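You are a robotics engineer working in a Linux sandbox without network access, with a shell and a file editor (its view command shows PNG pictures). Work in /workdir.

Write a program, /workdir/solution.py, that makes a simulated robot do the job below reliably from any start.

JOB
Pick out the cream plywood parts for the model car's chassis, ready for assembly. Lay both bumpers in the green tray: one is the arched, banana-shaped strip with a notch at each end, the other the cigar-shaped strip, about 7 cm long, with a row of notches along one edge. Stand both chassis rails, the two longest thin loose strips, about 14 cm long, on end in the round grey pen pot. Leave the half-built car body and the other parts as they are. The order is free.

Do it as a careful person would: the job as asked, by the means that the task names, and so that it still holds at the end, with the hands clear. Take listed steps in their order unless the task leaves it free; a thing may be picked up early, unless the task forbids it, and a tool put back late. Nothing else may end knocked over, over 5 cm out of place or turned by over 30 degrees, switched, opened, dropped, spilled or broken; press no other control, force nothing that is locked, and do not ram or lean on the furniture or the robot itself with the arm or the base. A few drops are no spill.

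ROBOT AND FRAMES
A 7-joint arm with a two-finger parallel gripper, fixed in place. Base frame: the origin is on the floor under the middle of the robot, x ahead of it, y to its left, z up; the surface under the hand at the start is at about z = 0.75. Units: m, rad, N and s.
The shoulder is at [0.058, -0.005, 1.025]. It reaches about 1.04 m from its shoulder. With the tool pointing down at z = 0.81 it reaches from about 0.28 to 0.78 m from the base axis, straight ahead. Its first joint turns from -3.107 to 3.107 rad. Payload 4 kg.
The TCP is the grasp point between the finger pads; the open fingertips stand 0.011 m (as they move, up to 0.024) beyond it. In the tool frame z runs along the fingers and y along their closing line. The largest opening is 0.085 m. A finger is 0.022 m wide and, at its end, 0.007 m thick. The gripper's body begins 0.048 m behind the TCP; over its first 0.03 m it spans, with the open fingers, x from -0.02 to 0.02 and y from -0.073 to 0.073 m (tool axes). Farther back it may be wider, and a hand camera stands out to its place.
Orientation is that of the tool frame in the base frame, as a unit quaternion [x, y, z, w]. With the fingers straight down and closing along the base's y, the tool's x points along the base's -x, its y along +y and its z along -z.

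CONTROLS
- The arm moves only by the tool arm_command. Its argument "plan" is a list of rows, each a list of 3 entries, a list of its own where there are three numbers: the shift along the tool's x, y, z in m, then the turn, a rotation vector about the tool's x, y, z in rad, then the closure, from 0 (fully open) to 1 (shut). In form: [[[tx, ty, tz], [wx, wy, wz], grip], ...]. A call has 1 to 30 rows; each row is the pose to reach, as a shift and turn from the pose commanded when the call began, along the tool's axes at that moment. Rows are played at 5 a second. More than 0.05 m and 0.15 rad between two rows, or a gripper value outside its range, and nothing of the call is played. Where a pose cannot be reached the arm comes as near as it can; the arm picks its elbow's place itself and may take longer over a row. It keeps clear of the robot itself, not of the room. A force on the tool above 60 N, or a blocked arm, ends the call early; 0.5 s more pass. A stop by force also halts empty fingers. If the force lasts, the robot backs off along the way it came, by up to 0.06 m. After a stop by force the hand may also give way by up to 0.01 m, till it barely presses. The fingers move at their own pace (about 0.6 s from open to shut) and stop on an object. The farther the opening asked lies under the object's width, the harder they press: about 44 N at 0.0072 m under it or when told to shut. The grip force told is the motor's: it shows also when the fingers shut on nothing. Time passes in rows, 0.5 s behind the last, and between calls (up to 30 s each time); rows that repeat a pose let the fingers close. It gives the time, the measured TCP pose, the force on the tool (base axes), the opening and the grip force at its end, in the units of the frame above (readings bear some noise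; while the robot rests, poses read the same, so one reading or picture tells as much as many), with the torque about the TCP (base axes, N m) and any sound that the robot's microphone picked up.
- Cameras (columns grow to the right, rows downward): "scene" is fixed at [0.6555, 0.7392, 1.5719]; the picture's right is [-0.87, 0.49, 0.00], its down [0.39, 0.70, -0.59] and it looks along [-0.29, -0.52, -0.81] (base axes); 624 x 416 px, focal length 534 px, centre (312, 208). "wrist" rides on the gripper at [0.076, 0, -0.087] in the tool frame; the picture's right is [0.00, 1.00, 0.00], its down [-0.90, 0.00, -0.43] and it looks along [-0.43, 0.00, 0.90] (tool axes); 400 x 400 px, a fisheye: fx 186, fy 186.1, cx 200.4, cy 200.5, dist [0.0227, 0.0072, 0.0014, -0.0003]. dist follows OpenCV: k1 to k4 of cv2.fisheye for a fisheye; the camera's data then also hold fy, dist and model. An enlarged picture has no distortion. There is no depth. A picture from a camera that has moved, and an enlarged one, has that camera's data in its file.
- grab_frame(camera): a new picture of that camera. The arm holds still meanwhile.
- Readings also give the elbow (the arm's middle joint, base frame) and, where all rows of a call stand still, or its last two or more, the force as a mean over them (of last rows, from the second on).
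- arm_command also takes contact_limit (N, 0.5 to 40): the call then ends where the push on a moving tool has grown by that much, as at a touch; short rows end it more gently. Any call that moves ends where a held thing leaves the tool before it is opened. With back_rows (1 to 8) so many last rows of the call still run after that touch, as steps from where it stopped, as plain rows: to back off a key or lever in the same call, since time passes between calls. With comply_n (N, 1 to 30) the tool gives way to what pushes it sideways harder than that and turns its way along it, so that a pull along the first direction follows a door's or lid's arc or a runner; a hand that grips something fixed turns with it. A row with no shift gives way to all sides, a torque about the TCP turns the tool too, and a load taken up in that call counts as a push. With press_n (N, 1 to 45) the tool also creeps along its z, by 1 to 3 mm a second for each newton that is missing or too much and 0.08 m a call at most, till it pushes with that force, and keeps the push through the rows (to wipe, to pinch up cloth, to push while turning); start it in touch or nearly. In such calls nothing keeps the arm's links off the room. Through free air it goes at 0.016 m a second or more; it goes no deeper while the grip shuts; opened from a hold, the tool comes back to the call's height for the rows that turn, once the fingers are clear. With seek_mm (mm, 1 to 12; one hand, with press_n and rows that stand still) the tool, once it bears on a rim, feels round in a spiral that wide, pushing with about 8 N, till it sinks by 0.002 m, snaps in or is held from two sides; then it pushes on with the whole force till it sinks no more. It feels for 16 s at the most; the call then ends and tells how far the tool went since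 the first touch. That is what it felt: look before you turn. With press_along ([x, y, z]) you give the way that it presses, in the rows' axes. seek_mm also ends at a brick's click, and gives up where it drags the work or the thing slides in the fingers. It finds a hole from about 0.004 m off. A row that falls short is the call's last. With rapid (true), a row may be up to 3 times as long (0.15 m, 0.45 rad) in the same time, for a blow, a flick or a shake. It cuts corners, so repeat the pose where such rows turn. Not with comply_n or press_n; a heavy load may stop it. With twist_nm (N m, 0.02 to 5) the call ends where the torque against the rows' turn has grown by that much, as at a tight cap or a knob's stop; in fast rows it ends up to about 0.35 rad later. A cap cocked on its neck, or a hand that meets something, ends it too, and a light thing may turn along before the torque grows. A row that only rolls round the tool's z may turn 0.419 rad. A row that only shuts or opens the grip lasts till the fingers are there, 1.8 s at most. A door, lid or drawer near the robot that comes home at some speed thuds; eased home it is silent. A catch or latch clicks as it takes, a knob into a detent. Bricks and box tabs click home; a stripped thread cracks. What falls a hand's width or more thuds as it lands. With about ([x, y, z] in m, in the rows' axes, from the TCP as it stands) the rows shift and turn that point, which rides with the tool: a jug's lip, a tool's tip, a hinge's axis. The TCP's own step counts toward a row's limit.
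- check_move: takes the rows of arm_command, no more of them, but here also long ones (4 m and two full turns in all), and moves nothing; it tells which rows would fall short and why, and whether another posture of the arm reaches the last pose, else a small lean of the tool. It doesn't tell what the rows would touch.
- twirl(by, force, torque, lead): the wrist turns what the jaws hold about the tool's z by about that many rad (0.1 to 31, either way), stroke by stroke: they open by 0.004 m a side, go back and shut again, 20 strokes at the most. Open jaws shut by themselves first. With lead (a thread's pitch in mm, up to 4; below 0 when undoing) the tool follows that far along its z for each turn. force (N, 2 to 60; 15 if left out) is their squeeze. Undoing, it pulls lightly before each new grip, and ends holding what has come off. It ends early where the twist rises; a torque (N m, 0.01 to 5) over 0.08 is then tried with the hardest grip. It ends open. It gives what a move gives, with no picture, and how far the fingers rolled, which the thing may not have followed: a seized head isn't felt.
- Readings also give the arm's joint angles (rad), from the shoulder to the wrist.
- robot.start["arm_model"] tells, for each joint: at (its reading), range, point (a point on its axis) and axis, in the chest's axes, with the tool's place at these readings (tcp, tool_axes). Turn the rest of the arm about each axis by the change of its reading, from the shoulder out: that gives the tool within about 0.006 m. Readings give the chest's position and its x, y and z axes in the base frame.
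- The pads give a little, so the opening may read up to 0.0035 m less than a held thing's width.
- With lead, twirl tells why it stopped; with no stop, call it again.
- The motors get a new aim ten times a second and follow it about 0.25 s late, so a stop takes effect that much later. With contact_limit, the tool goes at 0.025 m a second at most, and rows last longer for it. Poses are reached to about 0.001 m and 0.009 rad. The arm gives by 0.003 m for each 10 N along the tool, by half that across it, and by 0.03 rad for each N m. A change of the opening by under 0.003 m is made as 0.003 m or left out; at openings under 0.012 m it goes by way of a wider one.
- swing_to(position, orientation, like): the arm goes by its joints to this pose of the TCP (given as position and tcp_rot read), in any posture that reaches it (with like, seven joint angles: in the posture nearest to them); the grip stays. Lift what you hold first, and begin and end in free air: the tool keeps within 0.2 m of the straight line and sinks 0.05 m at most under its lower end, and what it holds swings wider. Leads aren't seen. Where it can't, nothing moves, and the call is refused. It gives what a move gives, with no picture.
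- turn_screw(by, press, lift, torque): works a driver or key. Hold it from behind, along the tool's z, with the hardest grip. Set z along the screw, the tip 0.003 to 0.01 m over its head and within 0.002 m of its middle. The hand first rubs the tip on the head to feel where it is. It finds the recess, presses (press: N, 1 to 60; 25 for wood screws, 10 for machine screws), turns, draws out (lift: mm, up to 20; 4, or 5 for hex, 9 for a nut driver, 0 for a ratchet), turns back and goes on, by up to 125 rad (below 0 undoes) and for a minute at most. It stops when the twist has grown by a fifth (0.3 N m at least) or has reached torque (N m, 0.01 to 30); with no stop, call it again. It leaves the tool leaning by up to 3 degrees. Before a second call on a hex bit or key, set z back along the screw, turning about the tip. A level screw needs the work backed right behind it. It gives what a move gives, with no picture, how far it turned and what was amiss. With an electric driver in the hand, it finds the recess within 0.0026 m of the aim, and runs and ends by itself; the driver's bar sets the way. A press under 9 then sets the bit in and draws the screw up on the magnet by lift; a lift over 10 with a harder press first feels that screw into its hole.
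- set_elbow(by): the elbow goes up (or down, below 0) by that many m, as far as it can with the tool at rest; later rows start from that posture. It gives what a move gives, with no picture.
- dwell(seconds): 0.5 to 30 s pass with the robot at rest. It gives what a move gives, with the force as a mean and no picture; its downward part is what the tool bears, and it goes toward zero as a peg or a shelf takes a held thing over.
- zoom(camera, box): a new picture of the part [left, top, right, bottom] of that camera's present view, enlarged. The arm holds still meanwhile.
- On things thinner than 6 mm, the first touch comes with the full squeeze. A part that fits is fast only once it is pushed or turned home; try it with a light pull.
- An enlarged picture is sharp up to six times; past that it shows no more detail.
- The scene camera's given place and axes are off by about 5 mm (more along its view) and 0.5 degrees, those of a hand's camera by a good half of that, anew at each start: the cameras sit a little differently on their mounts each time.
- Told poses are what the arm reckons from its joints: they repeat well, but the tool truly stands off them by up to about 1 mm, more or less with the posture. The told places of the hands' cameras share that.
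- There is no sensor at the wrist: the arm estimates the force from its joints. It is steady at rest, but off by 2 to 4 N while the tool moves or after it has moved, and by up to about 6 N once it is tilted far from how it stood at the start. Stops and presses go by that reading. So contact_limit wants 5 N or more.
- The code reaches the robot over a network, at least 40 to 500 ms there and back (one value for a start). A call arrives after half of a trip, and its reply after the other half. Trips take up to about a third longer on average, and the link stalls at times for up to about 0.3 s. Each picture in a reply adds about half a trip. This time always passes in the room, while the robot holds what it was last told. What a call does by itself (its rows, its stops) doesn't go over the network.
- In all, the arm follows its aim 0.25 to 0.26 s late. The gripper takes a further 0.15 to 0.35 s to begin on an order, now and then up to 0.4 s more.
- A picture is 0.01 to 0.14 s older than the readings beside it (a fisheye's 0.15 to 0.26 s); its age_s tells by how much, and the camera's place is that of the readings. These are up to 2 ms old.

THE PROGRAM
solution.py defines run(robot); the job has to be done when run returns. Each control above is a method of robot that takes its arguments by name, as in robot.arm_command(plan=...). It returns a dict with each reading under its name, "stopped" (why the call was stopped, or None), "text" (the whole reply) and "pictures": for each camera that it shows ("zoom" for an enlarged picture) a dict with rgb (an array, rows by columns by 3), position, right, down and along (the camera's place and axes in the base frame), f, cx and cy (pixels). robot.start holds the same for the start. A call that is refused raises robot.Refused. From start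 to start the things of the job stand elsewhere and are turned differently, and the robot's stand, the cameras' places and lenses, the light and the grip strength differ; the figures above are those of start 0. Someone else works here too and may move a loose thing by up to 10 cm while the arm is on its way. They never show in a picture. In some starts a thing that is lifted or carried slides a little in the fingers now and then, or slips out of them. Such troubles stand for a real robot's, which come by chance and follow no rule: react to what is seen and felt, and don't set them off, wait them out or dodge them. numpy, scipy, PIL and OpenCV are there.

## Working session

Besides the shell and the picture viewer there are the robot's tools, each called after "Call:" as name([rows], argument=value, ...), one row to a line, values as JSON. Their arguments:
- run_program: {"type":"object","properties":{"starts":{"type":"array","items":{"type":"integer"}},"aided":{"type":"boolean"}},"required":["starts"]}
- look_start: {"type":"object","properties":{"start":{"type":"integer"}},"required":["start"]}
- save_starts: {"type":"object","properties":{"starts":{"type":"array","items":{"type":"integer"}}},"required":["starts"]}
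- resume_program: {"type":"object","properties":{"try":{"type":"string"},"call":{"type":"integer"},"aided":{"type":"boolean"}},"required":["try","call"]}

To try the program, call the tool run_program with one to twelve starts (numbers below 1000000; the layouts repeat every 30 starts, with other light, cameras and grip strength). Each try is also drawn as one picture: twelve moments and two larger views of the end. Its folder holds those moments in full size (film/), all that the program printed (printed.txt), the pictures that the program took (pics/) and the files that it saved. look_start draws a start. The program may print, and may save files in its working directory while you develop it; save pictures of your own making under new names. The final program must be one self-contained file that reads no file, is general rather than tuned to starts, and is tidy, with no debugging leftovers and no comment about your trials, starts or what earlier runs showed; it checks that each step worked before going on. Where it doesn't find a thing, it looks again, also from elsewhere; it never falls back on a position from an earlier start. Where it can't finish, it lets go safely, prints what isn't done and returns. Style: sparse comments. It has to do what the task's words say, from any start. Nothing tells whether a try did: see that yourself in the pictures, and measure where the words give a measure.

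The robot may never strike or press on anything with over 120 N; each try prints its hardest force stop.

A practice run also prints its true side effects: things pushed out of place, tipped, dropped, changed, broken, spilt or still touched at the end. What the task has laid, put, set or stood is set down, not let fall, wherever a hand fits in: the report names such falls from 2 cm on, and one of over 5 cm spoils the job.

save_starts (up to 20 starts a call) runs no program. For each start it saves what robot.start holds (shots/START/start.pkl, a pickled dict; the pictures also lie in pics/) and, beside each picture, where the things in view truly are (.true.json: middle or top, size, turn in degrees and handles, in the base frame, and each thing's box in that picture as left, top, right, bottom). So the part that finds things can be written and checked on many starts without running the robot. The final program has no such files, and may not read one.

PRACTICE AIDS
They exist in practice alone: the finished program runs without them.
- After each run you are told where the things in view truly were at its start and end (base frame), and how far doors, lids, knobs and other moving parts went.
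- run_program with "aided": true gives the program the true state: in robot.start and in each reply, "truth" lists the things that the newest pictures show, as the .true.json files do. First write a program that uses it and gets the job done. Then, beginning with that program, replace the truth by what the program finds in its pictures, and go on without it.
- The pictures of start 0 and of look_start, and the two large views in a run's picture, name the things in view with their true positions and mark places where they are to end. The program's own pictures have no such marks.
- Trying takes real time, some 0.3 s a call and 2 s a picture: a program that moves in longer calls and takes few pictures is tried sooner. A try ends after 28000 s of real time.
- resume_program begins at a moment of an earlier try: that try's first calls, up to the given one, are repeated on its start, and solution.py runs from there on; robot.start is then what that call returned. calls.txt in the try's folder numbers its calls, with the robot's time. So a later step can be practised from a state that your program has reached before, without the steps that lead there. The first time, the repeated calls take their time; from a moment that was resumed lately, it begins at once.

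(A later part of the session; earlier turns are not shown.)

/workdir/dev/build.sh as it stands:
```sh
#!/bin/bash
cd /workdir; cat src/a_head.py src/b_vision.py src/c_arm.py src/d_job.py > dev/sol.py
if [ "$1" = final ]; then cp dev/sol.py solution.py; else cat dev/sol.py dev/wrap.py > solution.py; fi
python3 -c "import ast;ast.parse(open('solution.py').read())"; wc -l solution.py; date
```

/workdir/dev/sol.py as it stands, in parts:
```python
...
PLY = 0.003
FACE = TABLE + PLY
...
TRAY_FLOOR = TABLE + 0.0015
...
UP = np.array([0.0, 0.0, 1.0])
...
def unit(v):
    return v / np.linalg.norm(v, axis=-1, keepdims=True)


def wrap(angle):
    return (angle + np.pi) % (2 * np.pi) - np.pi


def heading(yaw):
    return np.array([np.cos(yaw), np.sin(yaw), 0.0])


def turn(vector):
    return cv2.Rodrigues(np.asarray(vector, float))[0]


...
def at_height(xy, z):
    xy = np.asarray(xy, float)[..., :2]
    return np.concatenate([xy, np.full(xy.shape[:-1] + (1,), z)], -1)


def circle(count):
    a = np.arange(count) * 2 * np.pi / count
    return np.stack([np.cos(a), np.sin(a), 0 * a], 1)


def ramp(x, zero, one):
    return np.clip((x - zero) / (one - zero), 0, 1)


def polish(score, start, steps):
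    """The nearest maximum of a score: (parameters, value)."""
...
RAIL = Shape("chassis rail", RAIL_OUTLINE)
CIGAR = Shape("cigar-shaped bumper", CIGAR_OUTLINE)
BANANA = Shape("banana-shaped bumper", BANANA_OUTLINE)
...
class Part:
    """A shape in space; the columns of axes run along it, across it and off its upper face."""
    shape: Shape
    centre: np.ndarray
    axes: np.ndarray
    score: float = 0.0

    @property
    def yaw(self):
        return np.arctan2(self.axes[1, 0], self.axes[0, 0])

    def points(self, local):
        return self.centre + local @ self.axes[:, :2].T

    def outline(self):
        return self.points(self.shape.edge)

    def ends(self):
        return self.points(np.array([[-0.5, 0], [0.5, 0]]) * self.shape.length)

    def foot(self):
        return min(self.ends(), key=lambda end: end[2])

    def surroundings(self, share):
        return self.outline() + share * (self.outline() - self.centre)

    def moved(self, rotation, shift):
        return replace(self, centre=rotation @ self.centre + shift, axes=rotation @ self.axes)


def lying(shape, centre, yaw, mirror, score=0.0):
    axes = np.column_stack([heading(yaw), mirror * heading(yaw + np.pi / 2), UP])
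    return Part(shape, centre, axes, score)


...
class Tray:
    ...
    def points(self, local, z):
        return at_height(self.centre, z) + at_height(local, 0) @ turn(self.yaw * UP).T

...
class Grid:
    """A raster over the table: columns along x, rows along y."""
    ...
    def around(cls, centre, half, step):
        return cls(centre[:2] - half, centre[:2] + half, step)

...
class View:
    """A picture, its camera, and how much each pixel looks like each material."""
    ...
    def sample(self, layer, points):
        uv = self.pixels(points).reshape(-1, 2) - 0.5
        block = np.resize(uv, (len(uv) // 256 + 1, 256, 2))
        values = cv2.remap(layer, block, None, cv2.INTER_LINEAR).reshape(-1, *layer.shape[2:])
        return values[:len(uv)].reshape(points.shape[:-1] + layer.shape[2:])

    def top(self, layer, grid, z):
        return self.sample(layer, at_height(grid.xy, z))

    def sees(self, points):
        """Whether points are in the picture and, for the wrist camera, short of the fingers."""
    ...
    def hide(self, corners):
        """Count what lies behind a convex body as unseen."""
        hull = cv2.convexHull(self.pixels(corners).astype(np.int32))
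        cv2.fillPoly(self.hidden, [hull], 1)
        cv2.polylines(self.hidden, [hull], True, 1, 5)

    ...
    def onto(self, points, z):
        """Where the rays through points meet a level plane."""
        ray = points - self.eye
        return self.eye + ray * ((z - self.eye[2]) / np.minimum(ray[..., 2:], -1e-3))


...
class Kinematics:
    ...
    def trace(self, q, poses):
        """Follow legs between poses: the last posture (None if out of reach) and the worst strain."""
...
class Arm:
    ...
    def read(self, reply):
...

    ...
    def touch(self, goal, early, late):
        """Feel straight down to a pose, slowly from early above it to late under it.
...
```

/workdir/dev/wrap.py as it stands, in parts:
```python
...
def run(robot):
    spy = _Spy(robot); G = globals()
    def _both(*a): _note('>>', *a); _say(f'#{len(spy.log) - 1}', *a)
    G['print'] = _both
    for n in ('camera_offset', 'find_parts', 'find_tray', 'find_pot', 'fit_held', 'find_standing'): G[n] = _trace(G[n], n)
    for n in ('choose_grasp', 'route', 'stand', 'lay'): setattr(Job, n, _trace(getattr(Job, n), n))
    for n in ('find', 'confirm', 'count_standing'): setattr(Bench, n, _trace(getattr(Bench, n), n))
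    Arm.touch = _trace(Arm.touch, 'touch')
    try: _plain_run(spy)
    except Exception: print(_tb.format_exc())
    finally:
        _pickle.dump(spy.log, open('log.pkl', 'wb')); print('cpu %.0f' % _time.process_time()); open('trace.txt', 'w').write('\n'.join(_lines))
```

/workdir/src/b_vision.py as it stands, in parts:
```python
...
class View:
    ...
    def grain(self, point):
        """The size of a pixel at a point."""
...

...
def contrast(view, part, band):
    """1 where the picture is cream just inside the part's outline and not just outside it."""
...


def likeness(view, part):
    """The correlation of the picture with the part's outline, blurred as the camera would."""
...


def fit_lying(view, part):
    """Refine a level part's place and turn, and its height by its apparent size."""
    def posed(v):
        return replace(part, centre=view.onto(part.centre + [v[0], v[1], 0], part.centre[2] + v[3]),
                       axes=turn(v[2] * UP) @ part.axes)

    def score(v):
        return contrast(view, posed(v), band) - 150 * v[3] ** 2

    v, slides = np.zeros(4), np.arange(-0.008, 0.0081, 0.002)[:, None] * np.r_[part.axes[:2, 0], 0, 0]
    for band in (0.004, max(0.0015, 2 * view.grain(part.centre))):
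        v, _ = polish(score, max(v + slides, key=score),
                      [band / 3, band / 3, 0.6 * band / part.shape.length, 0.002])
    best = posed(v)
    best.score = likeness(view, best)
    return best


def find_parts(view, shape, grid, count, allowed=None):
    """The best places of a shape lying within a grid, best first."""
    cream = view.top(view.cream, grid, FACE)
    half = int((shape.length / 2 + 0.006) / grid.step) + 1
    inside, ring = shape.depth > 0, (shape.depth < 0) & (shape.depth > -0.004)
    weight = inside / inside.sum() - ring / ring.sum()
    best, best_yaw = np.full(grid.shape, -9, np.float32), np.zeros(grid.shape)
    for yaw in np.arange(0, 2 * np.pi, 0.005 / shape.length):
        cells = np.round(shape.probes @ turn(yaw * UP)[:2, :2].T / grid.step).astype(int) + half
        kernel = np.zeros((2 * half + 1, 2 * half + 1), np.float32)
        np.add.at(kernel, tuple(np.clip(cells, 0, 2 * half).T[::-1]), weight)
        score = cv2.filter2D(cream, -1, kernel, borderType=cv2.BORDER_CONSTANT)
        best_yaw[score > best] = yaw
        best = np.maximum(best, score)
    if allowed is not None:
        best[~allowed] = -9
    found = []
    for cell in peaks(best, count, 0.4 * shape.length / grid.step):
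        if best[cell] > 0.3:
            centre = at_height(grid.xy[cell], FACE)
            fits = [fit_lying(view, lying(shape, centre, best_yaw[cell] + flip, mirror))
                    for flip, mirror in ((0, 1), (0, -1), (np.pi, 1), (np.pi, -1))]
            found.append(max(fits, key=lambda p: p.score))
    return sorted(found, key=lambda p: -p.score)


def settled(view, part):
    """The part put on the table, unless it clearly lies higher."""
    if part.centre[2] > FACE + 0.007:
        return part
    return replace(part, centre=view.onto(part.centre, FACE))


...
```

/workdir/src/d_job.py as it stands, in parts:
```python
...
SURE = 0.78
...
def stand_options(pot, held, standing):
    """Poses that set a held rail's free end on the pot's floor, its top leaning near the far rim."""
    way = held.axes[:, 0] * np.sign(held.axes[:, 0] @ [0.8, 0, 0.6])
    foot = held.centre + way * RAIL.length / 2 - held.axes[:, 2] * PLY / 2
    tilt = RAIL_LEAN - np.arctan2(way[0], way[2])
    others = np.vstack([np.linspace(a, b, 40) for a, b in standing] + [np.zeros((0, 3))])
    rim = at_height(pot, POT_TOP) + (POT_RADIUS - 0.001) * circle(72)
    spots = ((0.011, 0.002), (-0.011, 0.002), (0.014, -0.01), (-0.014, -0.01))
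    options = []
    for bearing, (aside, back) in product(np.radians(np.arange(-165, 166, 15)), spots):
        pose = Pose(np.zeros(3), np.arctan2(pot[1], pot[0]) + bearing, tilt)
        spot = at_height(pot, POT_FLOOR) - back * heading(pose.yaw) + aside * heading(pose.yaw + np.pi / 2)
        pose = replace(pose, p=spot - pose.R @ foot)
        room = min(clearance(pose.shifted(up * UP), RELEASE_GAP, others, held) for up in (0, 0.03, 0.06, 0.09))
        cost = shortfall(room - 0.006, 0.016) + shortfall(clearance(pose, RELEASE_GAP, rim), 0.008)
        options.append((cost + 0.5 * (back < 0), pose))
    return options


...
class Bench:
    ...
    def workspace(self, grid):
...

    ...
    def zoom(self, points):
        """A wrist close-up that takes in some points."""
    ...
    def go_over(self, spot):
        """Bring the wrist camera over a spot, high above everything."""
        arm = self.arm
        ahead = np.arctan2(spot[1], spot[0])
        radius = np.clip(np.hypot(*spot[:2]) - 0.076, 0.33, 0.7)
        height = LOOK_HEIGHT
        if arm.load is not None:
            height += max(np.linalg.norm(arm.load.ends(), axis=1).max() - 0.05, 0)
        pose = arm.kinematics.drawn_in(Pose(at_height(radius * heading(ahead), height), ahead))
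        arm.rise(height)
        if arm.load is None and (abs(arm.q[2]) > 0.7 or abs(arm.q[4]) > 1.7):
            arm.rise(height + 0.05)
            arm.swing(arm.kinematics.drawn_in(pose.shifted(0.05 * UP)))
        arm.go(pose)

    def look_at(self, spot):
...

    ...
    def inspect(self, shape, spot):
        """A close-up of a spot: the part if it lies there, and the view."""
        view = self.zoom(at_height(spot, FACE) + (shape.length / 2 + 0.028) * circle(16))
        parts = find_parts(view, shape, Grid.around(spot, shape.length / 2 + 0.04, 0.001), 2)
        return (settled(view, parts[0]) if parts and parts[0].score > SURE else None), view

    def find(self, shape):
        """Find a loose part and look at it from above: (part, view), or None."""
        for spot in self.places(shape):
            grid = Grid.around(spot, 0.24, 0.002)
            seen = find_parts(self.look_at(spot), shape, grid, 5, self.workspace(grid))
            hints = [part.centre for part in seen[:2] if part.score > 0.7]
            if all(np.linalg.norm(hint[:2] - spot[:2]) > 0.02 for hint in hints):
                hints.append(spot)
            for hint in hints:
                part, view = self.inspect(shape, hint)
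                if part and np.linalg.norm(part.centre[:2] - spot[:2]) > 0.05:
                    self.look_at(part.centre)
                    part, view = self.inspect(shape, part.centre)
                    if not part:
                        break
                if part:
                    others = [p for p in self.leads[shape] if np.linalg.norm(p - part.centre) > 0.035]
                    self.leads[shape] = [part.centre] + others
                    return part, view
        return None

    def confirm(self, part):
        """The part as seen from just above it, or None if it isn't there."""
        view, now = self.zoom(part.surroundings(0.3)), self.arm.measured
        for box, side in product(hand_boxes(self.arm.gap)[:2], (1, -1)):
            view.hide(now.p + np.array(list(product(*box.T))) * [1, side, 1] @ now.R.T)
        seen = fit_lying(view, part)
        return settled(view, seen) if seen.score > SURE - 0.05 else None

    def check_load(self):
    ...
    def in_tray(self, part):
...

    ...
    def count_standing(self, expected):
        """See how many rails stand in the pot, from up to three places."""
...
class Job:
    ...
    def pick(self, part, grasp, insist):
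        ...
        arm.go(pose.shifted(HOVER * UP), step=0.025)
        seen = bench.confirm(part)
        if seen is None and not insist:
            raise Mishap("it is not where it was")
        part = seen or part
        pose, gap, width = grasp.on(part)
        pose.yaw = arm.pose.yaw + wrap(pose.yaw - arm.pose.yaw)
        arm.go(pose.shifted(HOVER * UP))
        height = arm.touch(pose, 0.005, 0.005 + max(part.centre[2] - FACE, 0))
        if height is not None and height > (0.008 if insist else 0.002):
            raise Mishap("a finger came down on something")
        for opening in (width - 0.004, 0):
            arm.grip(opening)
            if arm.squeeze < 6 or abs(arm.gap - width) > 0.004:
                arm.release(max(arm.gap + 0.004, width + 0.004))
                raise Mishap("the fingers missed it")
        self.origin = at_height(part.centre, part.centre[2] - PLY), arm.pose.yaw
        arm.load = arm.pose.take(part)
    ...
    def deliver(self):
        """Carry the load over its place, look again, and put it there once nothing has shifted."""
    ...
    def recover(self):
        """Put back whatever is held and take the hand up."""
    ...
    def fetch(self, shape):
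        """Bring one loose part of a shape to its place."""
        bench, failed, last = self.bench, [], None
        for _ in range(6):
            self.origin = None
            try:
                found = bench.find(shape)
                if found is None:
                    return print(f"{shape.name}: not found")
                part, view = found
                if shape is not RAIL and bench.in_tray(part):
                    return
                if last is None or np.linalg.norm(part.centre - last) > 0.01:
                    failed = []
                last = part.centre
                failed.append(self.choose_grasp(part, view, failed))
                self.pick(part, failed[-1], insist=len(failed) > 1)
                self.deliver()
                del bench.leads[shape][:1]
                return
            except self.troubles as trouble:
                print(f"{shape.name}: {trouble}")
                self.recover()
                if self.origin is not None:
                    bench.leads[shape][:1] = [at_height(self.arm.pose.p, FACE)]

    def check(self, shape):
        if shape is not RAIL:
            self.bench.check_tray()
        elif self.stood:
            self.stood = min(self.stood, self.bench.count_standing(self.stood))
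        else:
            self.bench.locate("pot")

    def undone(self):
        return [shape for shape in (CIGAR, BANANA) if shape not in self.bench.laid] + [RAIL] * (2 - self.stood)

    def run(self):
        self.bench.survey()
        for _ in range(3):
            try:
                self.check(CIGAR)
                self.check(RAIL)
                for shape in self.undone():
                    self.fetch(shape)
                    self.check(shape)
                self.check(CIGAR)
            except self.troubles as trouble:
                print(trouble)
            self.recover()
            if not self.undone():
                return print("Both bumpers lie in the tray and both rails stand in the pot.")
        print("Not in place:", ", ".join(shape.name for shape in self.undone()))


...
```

```bash
cd /workdir && cat dev/replay.py dev/t6.py && cat > dev/t8.py <<'EOF'
import sys,pickle; sys.path.insert(0,'/workdir/dev')
from sol import *
log=pickle.load(open('/workdir/runs/014_start25/log.pkl','rb'))
keep=[]
for n,(name,kw,r) in enumerate(log):
    if n<721 or not isinstance(r,dict) or not r.get('pictures'): continue
    for k,p in r['pictures'].items():
        T=[t for t in r.get('truth',[]) if 'rail' in t['name'] and t['tilt']<30]
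        if T and name in('zoom','grab_frame'):
            print(n,name,kw,np.round(p['position'],3),p['f'],p['rgb'].shape,[(t['centre'],t['yaw'],t['tilt']) for t in T]); keep.append((n,kw,p,T[0]))
pickle.dump(keep,open('/workdir/dev/drop25.pkl','wb'))
EOF
python3 dev/t8.py | cut -c1-220
```

```text
import sys, pickle, numpy as np, cv2
sys.path.insert(0,'dev'); import sol; from sol import *
np.set_printoptions(precision=4,suppress=True,linewidth=160)
class Done(BaseException): pass
class Fake:
    class Refused(Exception): pass
    def __init__(s, rundir, upto):
        s.log=pickle.load(open(rundir+'/log.pkl','rb')); s.start=s.log[0][2]; s.n=0; s.upto=upto
    def __getattr__(s,name):
        def call(**kw):
            s.n+=1
            if s.n>=s.upto: raise Done
            nm,k,r=s.log[s.n]
            assert nm==name,(s.n,nm,name)
            if isinstance(r,str): raise s.Refused(r)
            return r
        return call
def replay(rundir,upto):
    job=Job(Fake(rundir,upto)); job.args={}
    for n in ('choose_grasp','deliveries','pick'):
        def mk(n,f):
            def g(*a,**k): job.args[n]=a; return f(*a,**k)
            return g
        setattr(job,n,mk(n,getattr(job,n)))
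    try: job.run()
    except Done: pass
    return job
from replay import *
import time
class Loose(Fake):
    def __getattr__(s,name):
        def call(**kw):
            s.n+=1
            while s.n<len(s.log) and s.log[s.n][0]!=name: s.n+=1
            if s.n>=min(s.upto,len(s.log)): raise Done
            return s.log[s.n][2]
        return call
job=Job(Loose(sys.argv[1],int(sys.argv[2])))
for cls,names in ((Job,('choose_grasp',)),(Bench,('confirm','find'))):
    for n in names:
        def mk(n,f):
            def g(*a,**k):
                t=time.time(); r=f(*a,**k); x=r[0] if isinstance(r,tuple) else r
                print(job.bench.robot.n,n,(x.centre,x.score) if isinstance(x,Part) else x,'%.1f'%(time.time()-t)); return r
            return g
        setattr(cls,n,mk(n,getattr(cls,n)))
try: job.run()
except Done: pass
723 grab_frame {'camera': 'wrist'} [0.302 0.564 1.043] 186.0 (400, 400, 3) [([0.361, 0.651, 0.754], -170.0, 0)]
725 zoom {'camera': 'wrist', 'box': [12, 12, 292, 292]} [0.302 0.564 1.043] 134.6 (400, 400, 3) [([0.361, 0.651, 0.754], -170.0, 0)]
727 zoom {'camera': 'wrist', 'box': [135, 51, 267, 183]} [0.302 0.564 1.043] 412.8 (400, 400, 3) [([0.361, 0.651, 0.754], -170.0, 0)]
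730 grab_frame {'camera': 'scene'} [1.04  0.037 1.702] 349.7 (416, 624, 3) [([0.361, 0.651, 0.754], -170.0, 0)]
731 zoom {'camera': 'scene', 'box': [117, 85, 366, 252]} [1.04  0.037 1.702] 871.1 (416, 624, 3) [([0.361, 0.651, 0.754], -170.0, 0)]
732 zoom {'camera': 'scene', 'box': [117, 167, 366, 333]} [1.04  0.037 1.702] 876.4 (416, 624, 3) [([0.361, 0.651, 0.754], -170.0, 0)]
733 zoom {'camera': 'scene', 'box': [117, 248, 366, 414]} [1.04  0.037 1.702] 876.4 (416, 624, 3) [([0.361, 0.651, 0.754], -170.0, 0)]
734 zoom {'camera': 'scene', 'box': [245, 85, 495, 252]} [1.04  0.037 1.702] 871.1 (416, 624, 3) [([0.361, 0.651, 0.754], -170.0, 0)]
735 zoom {'camera': 'scene', 'box': [245, 167, 495, 333]} [1.04  0.037 1.702] 872.9 (416, 624, 3) [([0.361, 0.651, 0.754], -170.0, 0)]
736 zoom {'camera': 'scene', 'box': [245, 248, 495, 414]} [1.04  0.037 1.702] 872.9 (416, 624, 3) [([0.361, 0.651, 0.754], -170.0, 0)]
738 grab_frame {'camera': 'wrist'} [0.347 0.694 1.042] 186.0 (400, 400, 3) [([0.361, 0.651, 0.754], -170.0, 0)]
740 zoom {'camera': 'wrist', 'box': [122, 14, 257, 149]} [0.347 0.694 1.042] 302.1 (400, 400, 3) [([0.361, 0.651, 0.754], -170.0, 0)]
742 zoom {'camera': 'wrist', 'box': [184, 44, 313, 173]} [0.347 0.694 1.042] 354.9 (400, 400, 3) [([0.361, 0.651, 0.754], -170.0, 0)]
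744 zoom {'camera': 'wrist', 'box': [132, 26, 267, 161]} [0.347 0.694 1.042] 342.4 (400, 400, 3) [([0.361, 0.651, 0.754], -170.0, 0)]
746 grab_frame {'camera': 'wrist'} [ 0.68  -0.014  1.041] 186.0 (400, 400, 3) [([0.361, 0.651, 0.754], -170.0, 0)]
748 zoom {'camera': 'wrist', 'box': [134, 50, 267, 183]} [ 0.68  -0.014  1.042] 408.2 (400, 400, 3) [([0.361, 0.651, 0.754], -170.0, 0)]
750 grab_frame {'camera': 'wrist'} [0.647 0.209 1.042] 186.0 (400, 400, 3) [([0.361, 0.651, 0.754], -170.0, 0)]
752 zoom {'camera': 'wrist', 'box': [134, 50, 267, 183]} [0.648 0.208 1.042] 408.2 (400, 400, 3) [([0.361, 0.651, 0.754], -170.0, 0)]
754 grab_frame {'camera': 'wrist'} [0.386 0.164 1.042] 186.0 (400, 400, 3) [([0.361, 0.651, 0.754], -170.0, 0)]
756 zoom {'camera': 'wrist', 'box': [133, 50, 267, 183]} [0.387 0.164 1.042] 407.7 (400, 400, 3) [([0.361, 0.651, 0.754], -170.0, 0)]
758 grab_frame {'camera': 'wrist'} [0.546 0.406 1.042] 186.0 (400, 400, 3) [([0.361, 0.651, 0.754], -170.0, 0)]
760 zoom {'camera': 'wrist', 'box': [135, 51, 267, 184]} [0.545 0.406 1.042] 410.5 (400, 400, 3) [([0.361, 0.651, 0.754], -170.0, 0)]
762 grab_frame {'camera': 'wrist'} [0.384 0.562 1.041] 186.0 (400, 400, 3) [([0.361, 0.651, 0.754], -170.0, 0)]
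764 zoom {'camera': 'wrist', 'box': [12, 12, 292, 292]} [0.384 0.561 1.042] 134.6 (400, 400, 3) [([0.361, 0.651, 0.754], -170.0, 0)]
766 zoom {'camera': 'wrist', 'box': [12, 12, 292, 292]} [0.384 0.561 1.042] 134.6 (400, 400, 3) [([0.361, 0.651, 0.754], -170.0, 0)]
768 zoom {'camera': 'wrist', 'box': [134, 51, 266, 183]} [0.384 0.561 1.042] 413.1 (400, 400, 3) [([0.361, 0.651, 0.754], -170.0, 0)]
770 grab_frame {'camera': 'wrist'} [0.226 0.353 1.042] 186.0 (400, 400, 3) [([0.361, 0.651, 0.754], -170.0, 0)]
772 zoom {'camera': 'wrist', 'box': [134, 51, 267, 183]} [0.227 0.354 1.042] 412.8 (400, 400, 3) [([0.361, 0.651, 0.754], -170.0, 0)]
776 grab_frame {'camera': 'wrist'} [0.181 0.656 1.042] 186.0 (400, 400, 3) [([0.361, 0.651, 0.754], -170.0, 0)]
778 zoom {'camera': 'wrist', 'box': [12, 12, 292, 292]} [0.181 0.656 1.042] 134.6 (400, 400, 3) [([0.361, 0.651, 0.754], -170.0, 0)]
780 zoom {'camera': 'wrist', 'box': [134, 51, 266, 183]} [0.181 0.656 1.042] 413.1 (400, 400, 3) [([0.361, 0.651, 0.754], -170.0, 0)]
782 grab_frame {'camera': 'wrist'} [-0.041  0.679  1.042] 186.0 (400, 400, 3) [([0.361, 0.651, 0.754], -170.0, 0)]
784 zoom {'camera': 'wrist', 'box': [133, 50, 266, 183]} [-0.04   0.679  1.043] 407.7 (400, 400, 3) [([0.361, 0.651, 0.754], -170.0, 0)]
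786 grab_frame {'camera': 'wrist'} [0.284 0.567 1.042] 186.0 (400, 400, 3) [([0.361, 0.651, 0.754], -170.0, 0)]
788 zoom {'camera': 'wrist', 'box': [118, 36, 281, 200]} [0.282 0.567 1.042] 312.8 (400, 400, 3) [([0.361, 0.651, 0.754], -170.0, 0)]
790 grab_frame {'camera': 'wrist'} [0.729 0.125 1.041] 186.0 (400, 400, 3) [([0.361, 0.651, 0.754], -170.0, 0)]
792 zoom {'camera': 'wrist', 'box': [145, 61, 257, 173]} [0.728 0.126 1.042] 502.8 (400, 400, 3) [([0.361, 0.651, 0.754], -170.0, 0)]
```

```bash
cd /workdir && cat > dev/t9.py <<'EOF'
import sys,pickle; sys.path.insert(0,'/workdir/dev')
from sol import *
keep=pickle.load(open('/workdir/dev/drop25.pkl','rb'))
ims=[cv2.resize(p['rgb'],(600,600),interpolation=cv2.INTER_CUBIC) for n,kw,p,t in keep if n in(727,740,744,768,738,788)]
cv2.imwrite('/workdir/dev/o.png',np.vstack([np.hstack(ims[:3]),np.hstack(ims[3:6])])[...,::-1])
EOF
python3 dev/t9.py
```

```text
(no output)
```

View /workdir/dev/o.png

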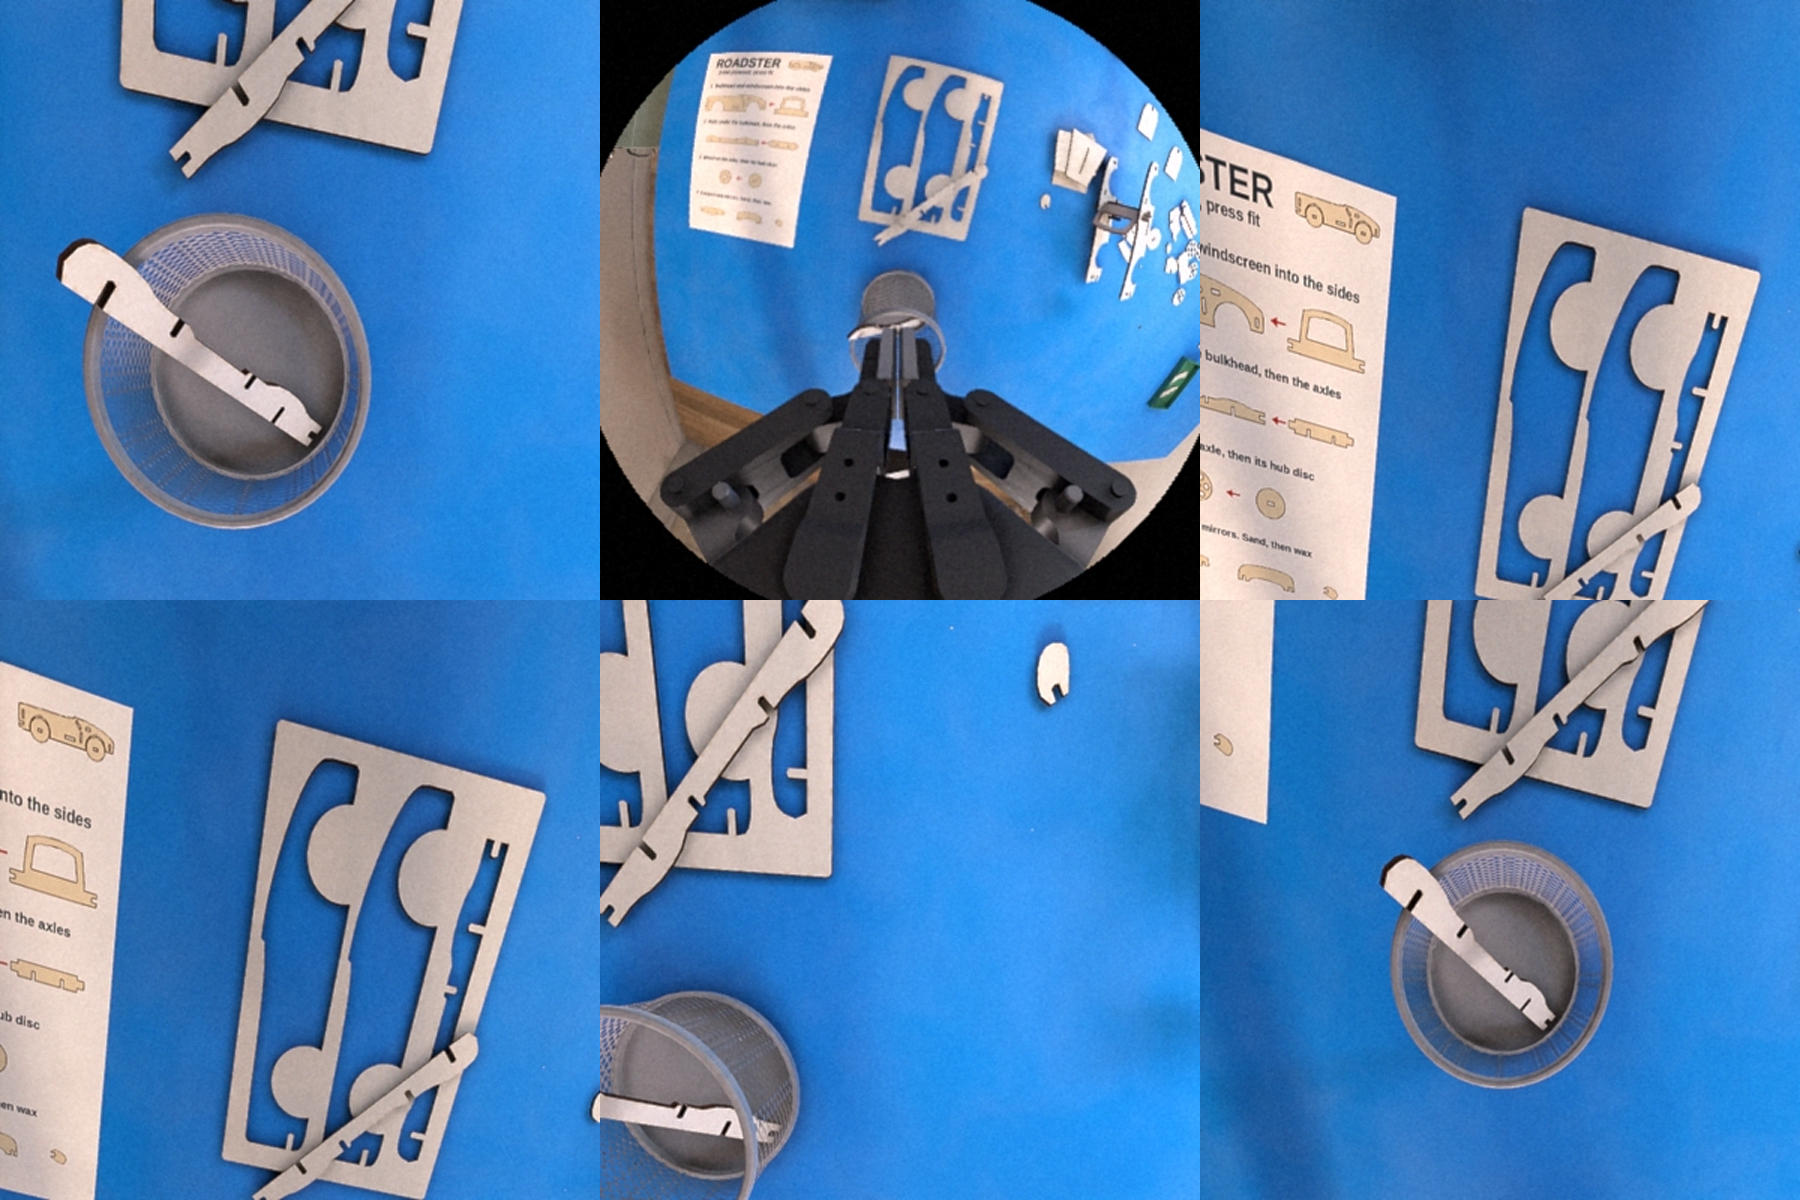

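```bash
cd /workdir && cat > dev/t10.py <<'EOF'
import sys,pickle,time; sys.path.insert(0,'/workdir/dev')
from sol import *
np.set_printoptions(precision=4,suppress=True,linewidth=160)
def relief(view, part, span):
    edge, step = part.shape.edge, span * part.shape.normals
    inner, rim, outer = (np.log(view.sample(view.rgb, part.points(edge + k * step))[:, 0] + 10) for k in (-1, 0.5, 1))
    shown = view.sees(part.points(edge))
    fall = np.clip((inner - np.minimum(rim, outer)) / 0.12, -1, 1) * view.sample(view.cream, part.points(edge - step))
    return fall[shown].sum() / max(shown.sum(), 0.7 * len(edge))
def fit_relief(view, part):
    def posed(v):
        return replace(part, centre=view.onto(part.centre + [v[0], v[1], 0], part.centre[2] + v[3]), axes=turn(v[2] * UP) @ part.axes)
    v = np.zeros(4)
    for span in (0.002, 0.001):
        v, score = polish(lambda v: relief(view, posed(v), span) - 150 * v[3] ** 2, v, [span / 2, span / 2, span / part.shape.length, 0.002])
    return replace(posed(v), score=score)
def find_overlaid(view, shape, grid):
    z = FACE + PLY
    red = np.log(view.top(view.rgb, grid, z)[..., 0] + 10)
    slope = np.array(np.gradient(cv2.GaussianBlur(red, (0, 0), 0.8))[::-1])
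    slope /= np.hypot(*slope) + 0.03
    slope *= view.sees(at_height(grid.xy, z))
    half = int(shape.length / 2 / grid.step) + 6
    best=[]
    for yaw, mirror in product(np.arange(0, 2 * np.pi, 0.003 / shape.length), (1, -1)):
        axes = lying(shape, None, yaw, mirror).axes[:2, :2]
        cells = tuple((np.round(shape.edge @ axes.T / grid.step).astype(int) + half).T[::-1])
        score = 0
        for layer, weight in zip(slope, (shape.normals @ axes.T).T):
            kernel = np.zeros((2 * half + 1, 2 * half + 1), np.float32)
            np.add.at(kernel, cells, -weight / len(weight))
            score = score + cv2.filter2D(layer, -1, kernel, borderType=cv2.BORDER_CONSTANT)
        cell = np.unravel_index(np.argmax(score), score.shape)
        best.append(lying(shape, at_height(grid.xy[cell], z), yaw, mirror, score[cell]))
    best.sort(key=lambda p: -p.score)
    fits=[fit_relief(view, p) for p in best[:6]]
    return max(fits,key=lambda p:p.score), best[0].score
if __name__=='__main__':
    keep=pickle.load(open('/workdir/dev/drop25.pkl','rb'))
    for n,kw,p,t in keep:
        if kw['camera']!='wrist' or 'box' not in kw: continue
        v=View(p); c=v.onto((v.eye+v.axes[2]*0.2+v.axes[0]*0.2*(200-p['cx'])/p['f']+v.axes[1]*0.2*(200-p['cy'])/p['f'])[None],FACE)[0]
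        if p['f']<200: continue
        t0=time.time(); out=[]
        for sh in (RAIL,CIGAR,BANANA):
            f,s=find_overlaid(v,sh,Grid.around(c,0.14,0.001)); out.append('%s %.2f %.2f %s %.0f'%(sh.name[:4],s,f.score,f.centre.round(3),np.degrees(f.yaw)))
        print(n,' | '.join(out),'%.1f'%(time.time()-t0))
EOF
python3 dev/t10.py
```

```text
727 chas 0.46 0.77 [0.363 0.653 0.755] -171 | ciga 0.46 0.55 [0.256 0.607 0.758] 118 | bana 0.55 0.64 [0.305 0.605 0.756] 147 10.3
740 chas 0.64 0.54 [0.347 0.738 0.756] -128 | ciga 0.52 0.45 [0.412 0.689 0.756] 55 | bana 0.49 0.43 [0.412 0.688 0.751] 44 10.7
742 chas 0.65 0.99 [0.362 0.652 0.755] -170 | ciga 0.58 0.64 [0.516 0.641 0.753] 61 | bana 0.58 0.61 [0.519 0.643 0.755] 61 10.5
744 chas 0.76 0.99 [0.362 0.653 0.756] -170 | ciga 0.51 0.43 [0.427 0.702 0.757] -133 | bana 0.48 0.45 [0.411 0.687 0.754] 41 10.7
748 chas 0.38 0.15 [ 0.581 -0.083  0.757] -90 | ciga 0.46 0.79 [0.71  0.107 0.756] -11 | bana 0.35 0.17 [0.701 0.077 0.753] 135 11.4
752 chas 0.36 0.02 [0.752 0.238 0.755] 110 | ciga 0.53 0.85 [0.711 0.106 0.752] -10 | bana 0.72 1.00 [0.74  0.137 0.756] 169 10.6
756 chas 0.42 0.31 [0.368 0.077 0.75 ] 137 | ciga 0.44 0.54 [0.373 0.074 0.759] 137 | bana 0.48 0.54 [0.368 0.081 0.757] -47 10.3
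760 chas 0.45 0.30 [0.514 0.52  0.754] -155 | ciga 0.48 0.42 [0.589 0.495 0.751] -61 | bana 0.42 0.42 [0.583 0.514 0.752] 102 10.2
768 chas 0.78 1.00 [0.362 0.653 0.756] -170 | ciga 0.43 0.48 [0.327 0.65  0.756] -168 | bana 0.47 0.46 [0.352 0.635 0.756] -39 9.7
772 chas 0.40 0.11 [0.151 0.301 0.759] -43 | ciga 0.37 0.31 [0.111 0.332 0.746] 133 | bana 0.38 0.32 [0.11  0.34  0.757] -48 11.0
780 chas 0.38 0.43 [0.195 0.759 0.757] 165 | ciga 0.41 0.39 [0.223 0.711 0.76 ] -132 | bana 0.40 0.46 [0.258 0.583 0.757] 51 9.9
784 chas 0.40 0.40 [-0.117  0.672  0.753] 45 | ciga 0.40 0.35 [-0.13   0.661  0.756] -137 | bana 0.42 0.14 [0.003 0.783 0.758] -178 9.7
788 chas 0.67 1.00 [0.363 0.654 0.756] -170 | ciga 0.48 0.57 [0.281 0.569 0.758] -66 | bana 0.46 0.48 [0.352 0.635 0.753] -39 10.0
792 chas 0.41 0.13 [0.814 0.145 0.75 ] -78 | ciga 0.88 1.00 [0.71  0.107 0.757] -11 | bana 0.89 1.00 [0.738 0.137 0.756] -12 10.8
```

```bash
cd /workdir && cp -r src dev/src_v3 && python3 - <<'EOF'
import re
def sub(path, old, new):
    s=open(path).read(); assert s.count(old)==1,(path,old,s.count(old)); open(path,'w').write(s.replace(old,new))
V='src/b_vision.py'; J='src/d_job.py'
sub(V,'''def fit_lying(view, part):
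    """Refine a level part's place and turn, and its height by its apparent size."""
    def posed(v):
        return replace(part, centre=view.onto(part.centre + [v[0], v[1], 0], part.centre[2] + v[3]),
                       axes=turn(v[2] * UP) @ part.axes)

    def score(v):
        return contrast(view, posed(v), band) - 150 * v[3] ** 2

    v, slides = np.zeros(4), np.arange(-0.008, 0.0081, 0.002)[:, None] * np.r_[part.axes[:2, 0], 0, 0]
    for band in (0.004, max(0.0015, 2 * view.grain(part.centre))):
        v, _ = polish(score, max(v + slides, key=score),
                      [band / 3, band / 3, 0.6 * band / part.shape.length, 0.002])
    best = posed(v)
    best.score = likeness(view, best)
    return best
''','''def relief(view, part, band):
    """1 where a dark side or a shadow runs all round a cream part's outline."""
    edge, step = part.shape.edge, band / 2 * part.shape.normals
    inner, rim, outer = (np.log(view.sample(view.rgb, part.points(edge + k * step))[:, 0] + 10)
                         for k in (-1, 0.5, 1))
    fall = np.clip((inner - np.minimum(rim, outer)) / 0.12, -1, 1)
    fall *= view.sample(view.cream, part.points(edge - step))
    shown = view.sees(part.points(edge))
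    return fall[shown].sum() / max(shown.sum(), 0.6 * len(edge))


def refine(view, part, measure, bands):
    """Refine a level part's place and turn, and its height by its apparent size."""
    def posed(v):
        centre = view.onto(part.centre + [v[0], v[1], 0], part.centre[2] + v[3])
        return replace(part, centre=centre, axes=turn(v[2] * UP) @ part.axes)

    def score(v):
        return measure(view, posed(v), band) - 150 * v[3] ** 2

    v = np.zeros(4)
    slides = np.arange(-0.008, 0.0081, 0.002)[:, None] * np.r_[part.axes[:2, 0], 0, 0]
    for band in bands:
        v, _ = polish(score, max(v + slides, key=score),
                      [band / 3, band / 3, 0.6 * band / part.shape.length, 0.002])
    return posed(v)


def fit_lying(view, part):
    best = refine(view, part, contrast, (0.004, max(0.0015, 2 * view.grain(part.centre))))
    return replace(best, score=likeness(view, best))


def fit_overlying(view, part):
    best = refine(view, part, relief, (0.004, 0.002))
    return replace(best, score=relief(view, best, 0.002) - 0.08)


def correlate(layer, grid, offsets, weights):
    """At each cell of a grid, the weighted sum of a layer's values at some offsets."""
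    cells = np.round(offsets / grid.step).astype(int)
    half = np.abs(cells).max()
    kernel = np.zeros((2 * half + 1, 2 * half + 1), np.float32)
    np.add.at(kernel, tuple(cells.T[::-1] + half), weights)
    return cv2.filter2D(layer, -1, kernel, borderType=cv2.BORDER_CONSTANT)
''')
sub(V,'''    half = int((shape.length / 2 + 0.006) / grid.step) + 1
    inside, ring''','''    inside, ring''')
sub(V,'''        cells = np.round(shape.probes @ turn(yaw * UP)[:2, :2].T / grid.step).astype(int) + half
        kernel = np.zeros((2 * half + 1, 2 * half + 1), np.float32)
        np.add.at(kernel, tuple(np.clip(cells, 0, 2 * half).T[::-1]), weight)
        score = cv2.filter2D(cream, -1, kernel, borderType=cv2.BORDER_CONSTANT)
''','''        score = correlate(cream, grid, shape.probes @ turn(yaw * UP)[:2, :2].T, weight)
''')
sub(V,'''def settled(view, part):
    """The part put on the table, unless it clearly lies higher."""
    if part.centre[2] > FACE + 0.007:
        return part
    return replace(part, centre=view.onto(part.centre, FACE))
''','''def find_overlying(view, shape, grid):
    """The best place of a shape that lies on other pale things and shows only by its relief."""
    z = FACE + PLY
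    red = cv2.GaussianBlur(np.log(view.top(view.rgb, grid, z)[..., 0] + 10), (0, 0), 0.8)
    slopes = np.array(np.gradient(red)[::-1])
    slopes *= view.sees(at_height(grid.xy, z)) / (np.hypot(*slopes) + 0.03)
    found = []
    for yaw, mirror in product(np.arange(0, 2 * np.pi, 0.003 / shape.length), (1, -1)):
        axes = lying(shape, None, yaw, mirror).axes[:2, :2]
        score = sum(correlate(slope, grid, shape.edge @ axes.T, -weights)
                    for slope, weights in zip(slopes, axes @ shape.normals.T))
        cell = np.unravel_index(np.argmax(score), score.shape)
        found.append(lying(shape, at_height(grid.xy[cell], z), yaw, mirror, score[cell]))
    found.sort(key=lambda p: -p.score)
    return max((fit_overlying(view, part) for part in found[:6]), key=lambda p: p.score)


def settled(view, part, z=FACE):
    """The part with its face at a likely height, unless it clearly lies higher."""
    if part.centre[2] > FACE + 0.007:
        return part
    return replace(part, centre=view.onto(part.centre, z))
''')
sub(J,'''        parts = find_parts(view, shape, Grid.around(spot, shape.length / 2 + 0.04, 0.001), 2)
        return (settled(view, parts[0]) if parts and parts[0].score > SURE else None), view
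''','''        grid = Grid.around(spot, shape.length / 2 + 0.04, 0.001)
        parts = find_parts(view, shape, grid, 2)
        if parts and parts[0].score > SURE:
            return settled(view, parts[0]), view
        part = find_overlying(view, shape, grid)
        return (settled(view, part, FACE + PLY) if part.score > SURE else None), view

    def hints(self, shape, spot):
        """Places round a spot that deserve a close look."""
        grid = Grid.around(spot, 0.24, 0.002)
        seen = find_parts(self.look_at(spot), shape, grid, 5, self.workspace(grid))
        hints = [part.centre for part in seen[:2] if part.score > 0.7]
        yield from hints
        if all(np.linalg.norm(hint[:2] - spot[:2]) > 0.02 for hint in hints):
            yield spot
        view = self.zoom(at_height(spot, FACE) + 0.17 * circle(16))
        part = find_overlying(view, shape, Grid.around(spot, 0.18, 0.001))
        if part.score > 0.6:
            yield part.centre
''')
sub(J,'''            grid = Grid.around(spot, 0.24, 0.002)
            seen = find_parts(self.look_at(spot), shape, grid, 5, self.workspace(grid))
            hints = [part.centre for part in seen[:2] if part.score > 0.7]
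            if all(np.linalg.norm(hint[:2] - spot[:2]) > 0.02 for hint in hints):
                hints.append(spot)
            for hint in hints:
''','''            for hint in self.hints(shape, spot):
''')
sub(J,'''        seen = fit_lying(view, part)
        return settled(view, seen) if seen.score > SURE - 0.05 else None
''','''        fit, z = (fit_overlying, FACE + PLY) if part.raised else (fit_lying, FACE)
        seen = fit(view, part)
        return settled(view, seen, z) if seen.score > SURE - 0.05 else None
''')
sub('src/a_head.py','''    def points(self, local):
        return self.centre + local @ self.axes[:, :2].T
''','''    @property
    def raised(self):
        return self.centre[2] > FACE + 0.001

    def points(self, local):
        return self.centre + local @ self.axes[:, :2].T
''')
sub(J,'''        height = arm.touch(pose, 0.005, 0.005 + max(part.centre[2] - FACE, 0))
''','''        # At first the fingers stay above whatever a part lies on, so as not to pinch that too.
        deep = insist or not part.raised
        height = arm.touch(pose, 0.005, 0.005 + part.centre[2] - FACE if deep else -0.0005)
''')
# parallel rails
sub(J,'''        options.append((cost + 0.5 * (back < 0), pose))
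''','''        # Rails that lean different ways can be told apart afterwards.
        cost += sum(ramp(unit(at_height(a - b, 0)) @ heading(pose.yaw), 0.6, 0.9) for a, b in standing)
        options.append((cost + 0.5 * (back < 0), pose))
''')
sub(J,'''        if arm.load is None and (abs(arm.q[2]) > 0.7 or abs(arm.q[4]) > 1.7):
''','''        twisted = abs(arm.q[2]) > 0.7 or abs(arm.q[4]) > 1.7
        if arm.load is None and (twisted or arm.kinematics.trace(arm.q, [arm.pose, pose])[0] is None):
''')
sub(J,'''        bench, failed, last = self.bench, [], None
        for _ in range(6):
            self.origin = None
            try:
                found = bench.find(shape)
                if found is None:
                    return print(f"{shape.name}: not found")
                part, view = found
                if shape is not RAIL and bench.in_tray(part):
                    return
''','''        bench, failed, last, lost = self.bench, [], None, None
        for _ in range(7):
            self.origin = None
            try:
                if shape is RAIL and lost is not None and self.fell_into_pot(lost):
                    break
                found = bench.find(shape)
                if found is None:
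                    return print(f"{shape.name}: not found")
                part, view = found
                fell = lost is not None and lost[2] > TRAY_FLOOR + 0.065
                if shape is not RAIL and bench.in_tray(part) and not fell:
                    return
''')
sub(J,'''                self.deliver()
                del bench.leads[shape][:1]
                return
            except self.troubles as trouble:
                print(f"{shape.name}: {trouble}")
                self.recover()
                if self.origin is not None:
                    bench.leads[shape][:1] = [at_height(self.arm.pose.p, FACE)]
''','''                self.deliver()
                break
            except self.troubles as trouble:
                print(f"{shape.name}: {trouble}")
                slipped = self.origin is not None and self.arm.load is None
                lost = self.arm.pose.p if slipped else None
                self.recover()
                if self.origin is not None:
                    bench.leads[shape][:1] = [at_height(self.arm.pose.p, FACE)]
        else:
            return
        del bench.leads[shape][:1]

    def fell_into_pot(self, lost):
        near = np.linalg.norm(lost[:2] - self.bench.pot) < 0.12
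        inside = near and self.bench.count_standing(self.stood + 1) > self.stood
        self.stood += int(inside)
        return inside
''')
sub(J,'print("Not in place:"','print("Not seen in place:"')
sub('dev/wrap.py',"'find_standing'): G[n]","'find_standing', 'find_overlying'): G[n]")
EOF
dev/build.sh; cd dev; cat > t11.py <<'EOF'
import sys,pickle,time; sys.path.insert(0,'/workdir/dev')
from sol import *
keep=pickle.load(open('/workdir/dev/drop25.pkl','rb'))
for n,kw,p,t in keep:
    if kw['camera']!='wrist' or 'box' not in kw or p['f']<200 or n not in (727,740,742,744,768,788,792,760): continue
    v=View(p); c=v.onto((v.eye+v.axes[2]*0.2+v.axes[0]*0.2*(200-p['cx'])/p['f']+v.axes[1]*0.2*(200-p['cy'])/p['f'])[None],FACE)[0]
    t0=time.time(); out=[]
    for sh in (RAIL,CIGAR,BANANA):
        f=find_overlying(v,sh,Grid.around(c,0.18,0.001)); out.append('%s %.2f %s %.0f'%(sh.name[:4],f.score,f.centre.round(3),np.degrees(f.yaw)))
    print(n,' | '.join(out),'%.1f'%(time.time()-t0))
EOF
python3 t11.py; python3 t6.py /workdir/runs/016_start8 110
```

```text
1546 solution.py
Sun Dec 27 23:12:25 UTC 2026
727 chas 0.81 [0.363 0.653 0.755] -171 | ciga 0.47 [0.255 0.608 0.754] 118 | bana 0.60 [0.303 0.606 0.757] 151 19.0
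740 chas 0.47 [0.343 0.732 0.759] -128 | ciga 0.37 [0.311 0.689 0.757] -126 | bana 0.37 [0.41  0.687 0.756] 39 18.3
742 chas 0.91 [0.362 0.652 0.755] -170 | ciga 0.56 [0.516 0.641 0.753] 61 | bana 0.53 [0.519 0.643 0.753] 63 19.2
744 chas 0.91 [0.362 0.653 0.756] -170 | ciga 0.36 [0.428 0.703 0.755] -132 | bana 0.40 [0.359 0.629 0.757] -36 18.6
760 chas 0.21 [0.513 0.518 0.758] -156 | ciga 0.34 [0.589 0.495 0.752] -61 | bana 0.34 [0.583 0.515 0.751] 102 17.9
768 chas 0.92 [0.362 0.653 0.756] -170 | ciga 0.38 [0.327 0.65  0.755] 11 | bana 0.38 [0.352 0.634 0.757] -38 17.8
788 chas 0.92 [0.363 0.654 0.756] -170 | ciga 0.48 [0.281 0.569 0.757] -66 | bana 0.40 [0.352 0.635 0.753] -39 18.4
792 chas 0.07 [0.813 0.14  0.754] -79 | ciga 0.92 [0.71  0.107 0.757] -11 | bana 0.92 [0.738 0.137 0.756] -12 21.9
22 find (array([0.5801, 0.4051, 0.753 ]), np.float64(0.9694670518617652)) 4.6
23 choose_grasp Grasp(along=-0.004, facing=1, tilt=np.float64(0.24434609527920614)) 0.9
29 confirm (array([0.579 , 0.4051, 0.753 ]), np.float64(0.9650447533848593)) 0.1
56 find (array([0.5737, 0.4453, 0.753 ]), np.float64(0.9733537313839289)) 4.6
57 choose_grasp Grasp(along=0.012, facing=1, tilt=np.float64(0.15707963267948966)) 1.5
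63 confirm (array([0.5737, 0.4436, 0.753 ]), np.float64(0.9776889356953781)) 0.1
95 find (array([0.6434, 0.1145, 0.753 ]), np.float64(0.9678267599133619)) 7.8
96 choose_grasp Grasp(along=-0.049, facing=1, tilt=np.float64(0.5235987755982988)) 0.8
102 confirm (array([0.6426, 0.1123, 0.753 ]), np.float64(0.9682647522512816)) 0.1
```

```bash
cd /workdir/dev && cat > t12.py <<'EOF'
import sys,pickle,time; sys.path.insert(0,'/workdir/dev')
from sol import *
names={RAIL:'chassis rail',CIGAR:'front bumper',BANANA:'rear bumper'}
for run in sys.argv[1:]:
    log=pickle.load(open(run+'/log.pkl','rb')); done=[]
    for n,(name,kw,r) in enumerate(log):
        if name!='zoom' or kw['camera']!='wrist' or n<15: continue
        p=r['pictures']['zoom']
        if not 1.0<p['position'][2]<1.06 or p['f']<200: continue
        v=View(p,np.array([0,0,-0.003])); c=v.onto((v.eye+v.axes[2]*0.2+v.axes[0]*0.2*(200-p['cx'])/p['f']+v.axes[1]*0.2*(200-p['cy'])/p['f'])[None],FACE)[0]
        if np.linalg.norm(c[:2]-[0.62,0.47])>0.2: continue
        out=[]
        for sh in (RAIL,CIGAR,BANANA):
            g=Grid.around(c,min(0.15,0.29*200/p['f']),0.001)
            true=[np.array(t['centre']) for t in r['truth'] if t['name']==names[sh]]
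            v.hidden[:]=0
            for t in true:
                if sh is not RAIL: v.hide(t+0.02*circle(8))
            f=find_overlying(v,sh,g); d=min([np.linalg.norm(f.centre-t) for t in true],default=9)
            out.append('%s %.2f %s %s'%(sh.name[:4],f.score,f.centre.round(3),'TRUE' if d<0.01 else ''))
        print(run[-7:],n,int(p['f']),' | '.join(out),flush=True)
    del log
EOF
timeout 550 python3 t12.py ../runs/016_start14 ../runs/016_start15 ../runs/016_start0
```

```text
start14 22 607 chas 0.21 [0.561 0.395 0.752]  | ciga 0.80 [0.576 0.404 0.755] TRUE | bana 0.92 [0.57  0.445 0.754] TRUE
start14 58 642 chas 0.14 [0.617 0.48  0.759]  | ciga 0.38 [0.593 0.513 0.758]  | bana 0.92 [0.57  0.445 0.755] TRUE
start14 153 242 chas -0.08 [0.521 0.22  0.756]  | ciga 0.48 [0.513 0.278 0.753]  | bana 0.57 [0.549 0.263 0.758] 
start14 178 289 chas 0.48 [0.409 0.422 0.762]  | ciga 0.42 [0.445 0.403 0.759]  | bana 0.38 [0.446 0.404 0.755] 
start14 217 416 chas 0.21 [0.51  0.519 0.76 ]  | ciga 0.43 [0.587 0.519 0.758]  | bana 0.37 [0.524 0.518 0.758] 
start14 263 298 chas 0.50 [0.409 0.421 0.761]  | ciga 0.42 [0.447 0.399 0.755]  | bana 0.39 [0.446 0.402 0.754] 
start14 288 414 chas 0.17 [0.51  0.517 0.758]  | ciga 0.44 [0.587 0.518 0.759]  | bana 0.39 [0.523 0.517 0.76 ] 
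start15 22 648 chas 0.20 [0.553 0.414 0.756]  | ciga 0.38 [0.575 0.446 0.743]  | bana 0.92 [0.57  0.442 0.756] TRUE
start15 56 684 chas 0.21 [0.555 0.415 0.762]  | ciga 0.42 [0.594 0.512 0.756]  | bana 0.92 [0.571 0.443 0.756] TRUE
start15 90 413 chas 0.92 [0.478 0.447 0.753] TRUE | ciga 0.39 [0.449 0.464 0.753]  | bana 0.43 [0.527 0.521 0.756] 
start15 226 413 chas 0.20 [0.622 0.481 0.75 ]  | ciga 0.46 [0.587 0.517 0.761]  | bana 0.38 [0.527 0.515 0.759] 
start15 287 413 chas 0.18 [0.616 0.474 0.768]  | ciga 0.34 [0.587 0.491 0.749]  | bana 0.35 [0.527 0.516 0.755] 
start15 350 417 chas 0.16 [0.511 0.515 0.753]  | ciga 0.35 [0.587 0.492 0.748]  | bana 0.36 [0.527 0.515 0.757] 
_start0 22 626 chas 0.20 [0.565 0.396 0.752]  | ciga 0.36 [0.574 0.45  0.75 ]  | bana 0.92 [0.574 0.447 0.756] TRUE
_start0 56 655 chas 0.20 [0.53  0.409 0.76 ]  | ciga 0.44 [0.598 0.516 0.759]  | bana 0.92 [0.574 0.447 0.756] TRUE
_start0 127 278 chas 0.24 [0.521 0.517 0.758]  | ciga 0.47 [0.54  0.556 0.757]  | bana 0.42 [0.553 0.539 0.76 ] 
_start0 163 281 chas 0.35 [0.494 0.424 0.757]  | ciga 0.47 [0.54  0.558 0.752]  | bana 0.42 [0.536 0.555 0.752] 
```

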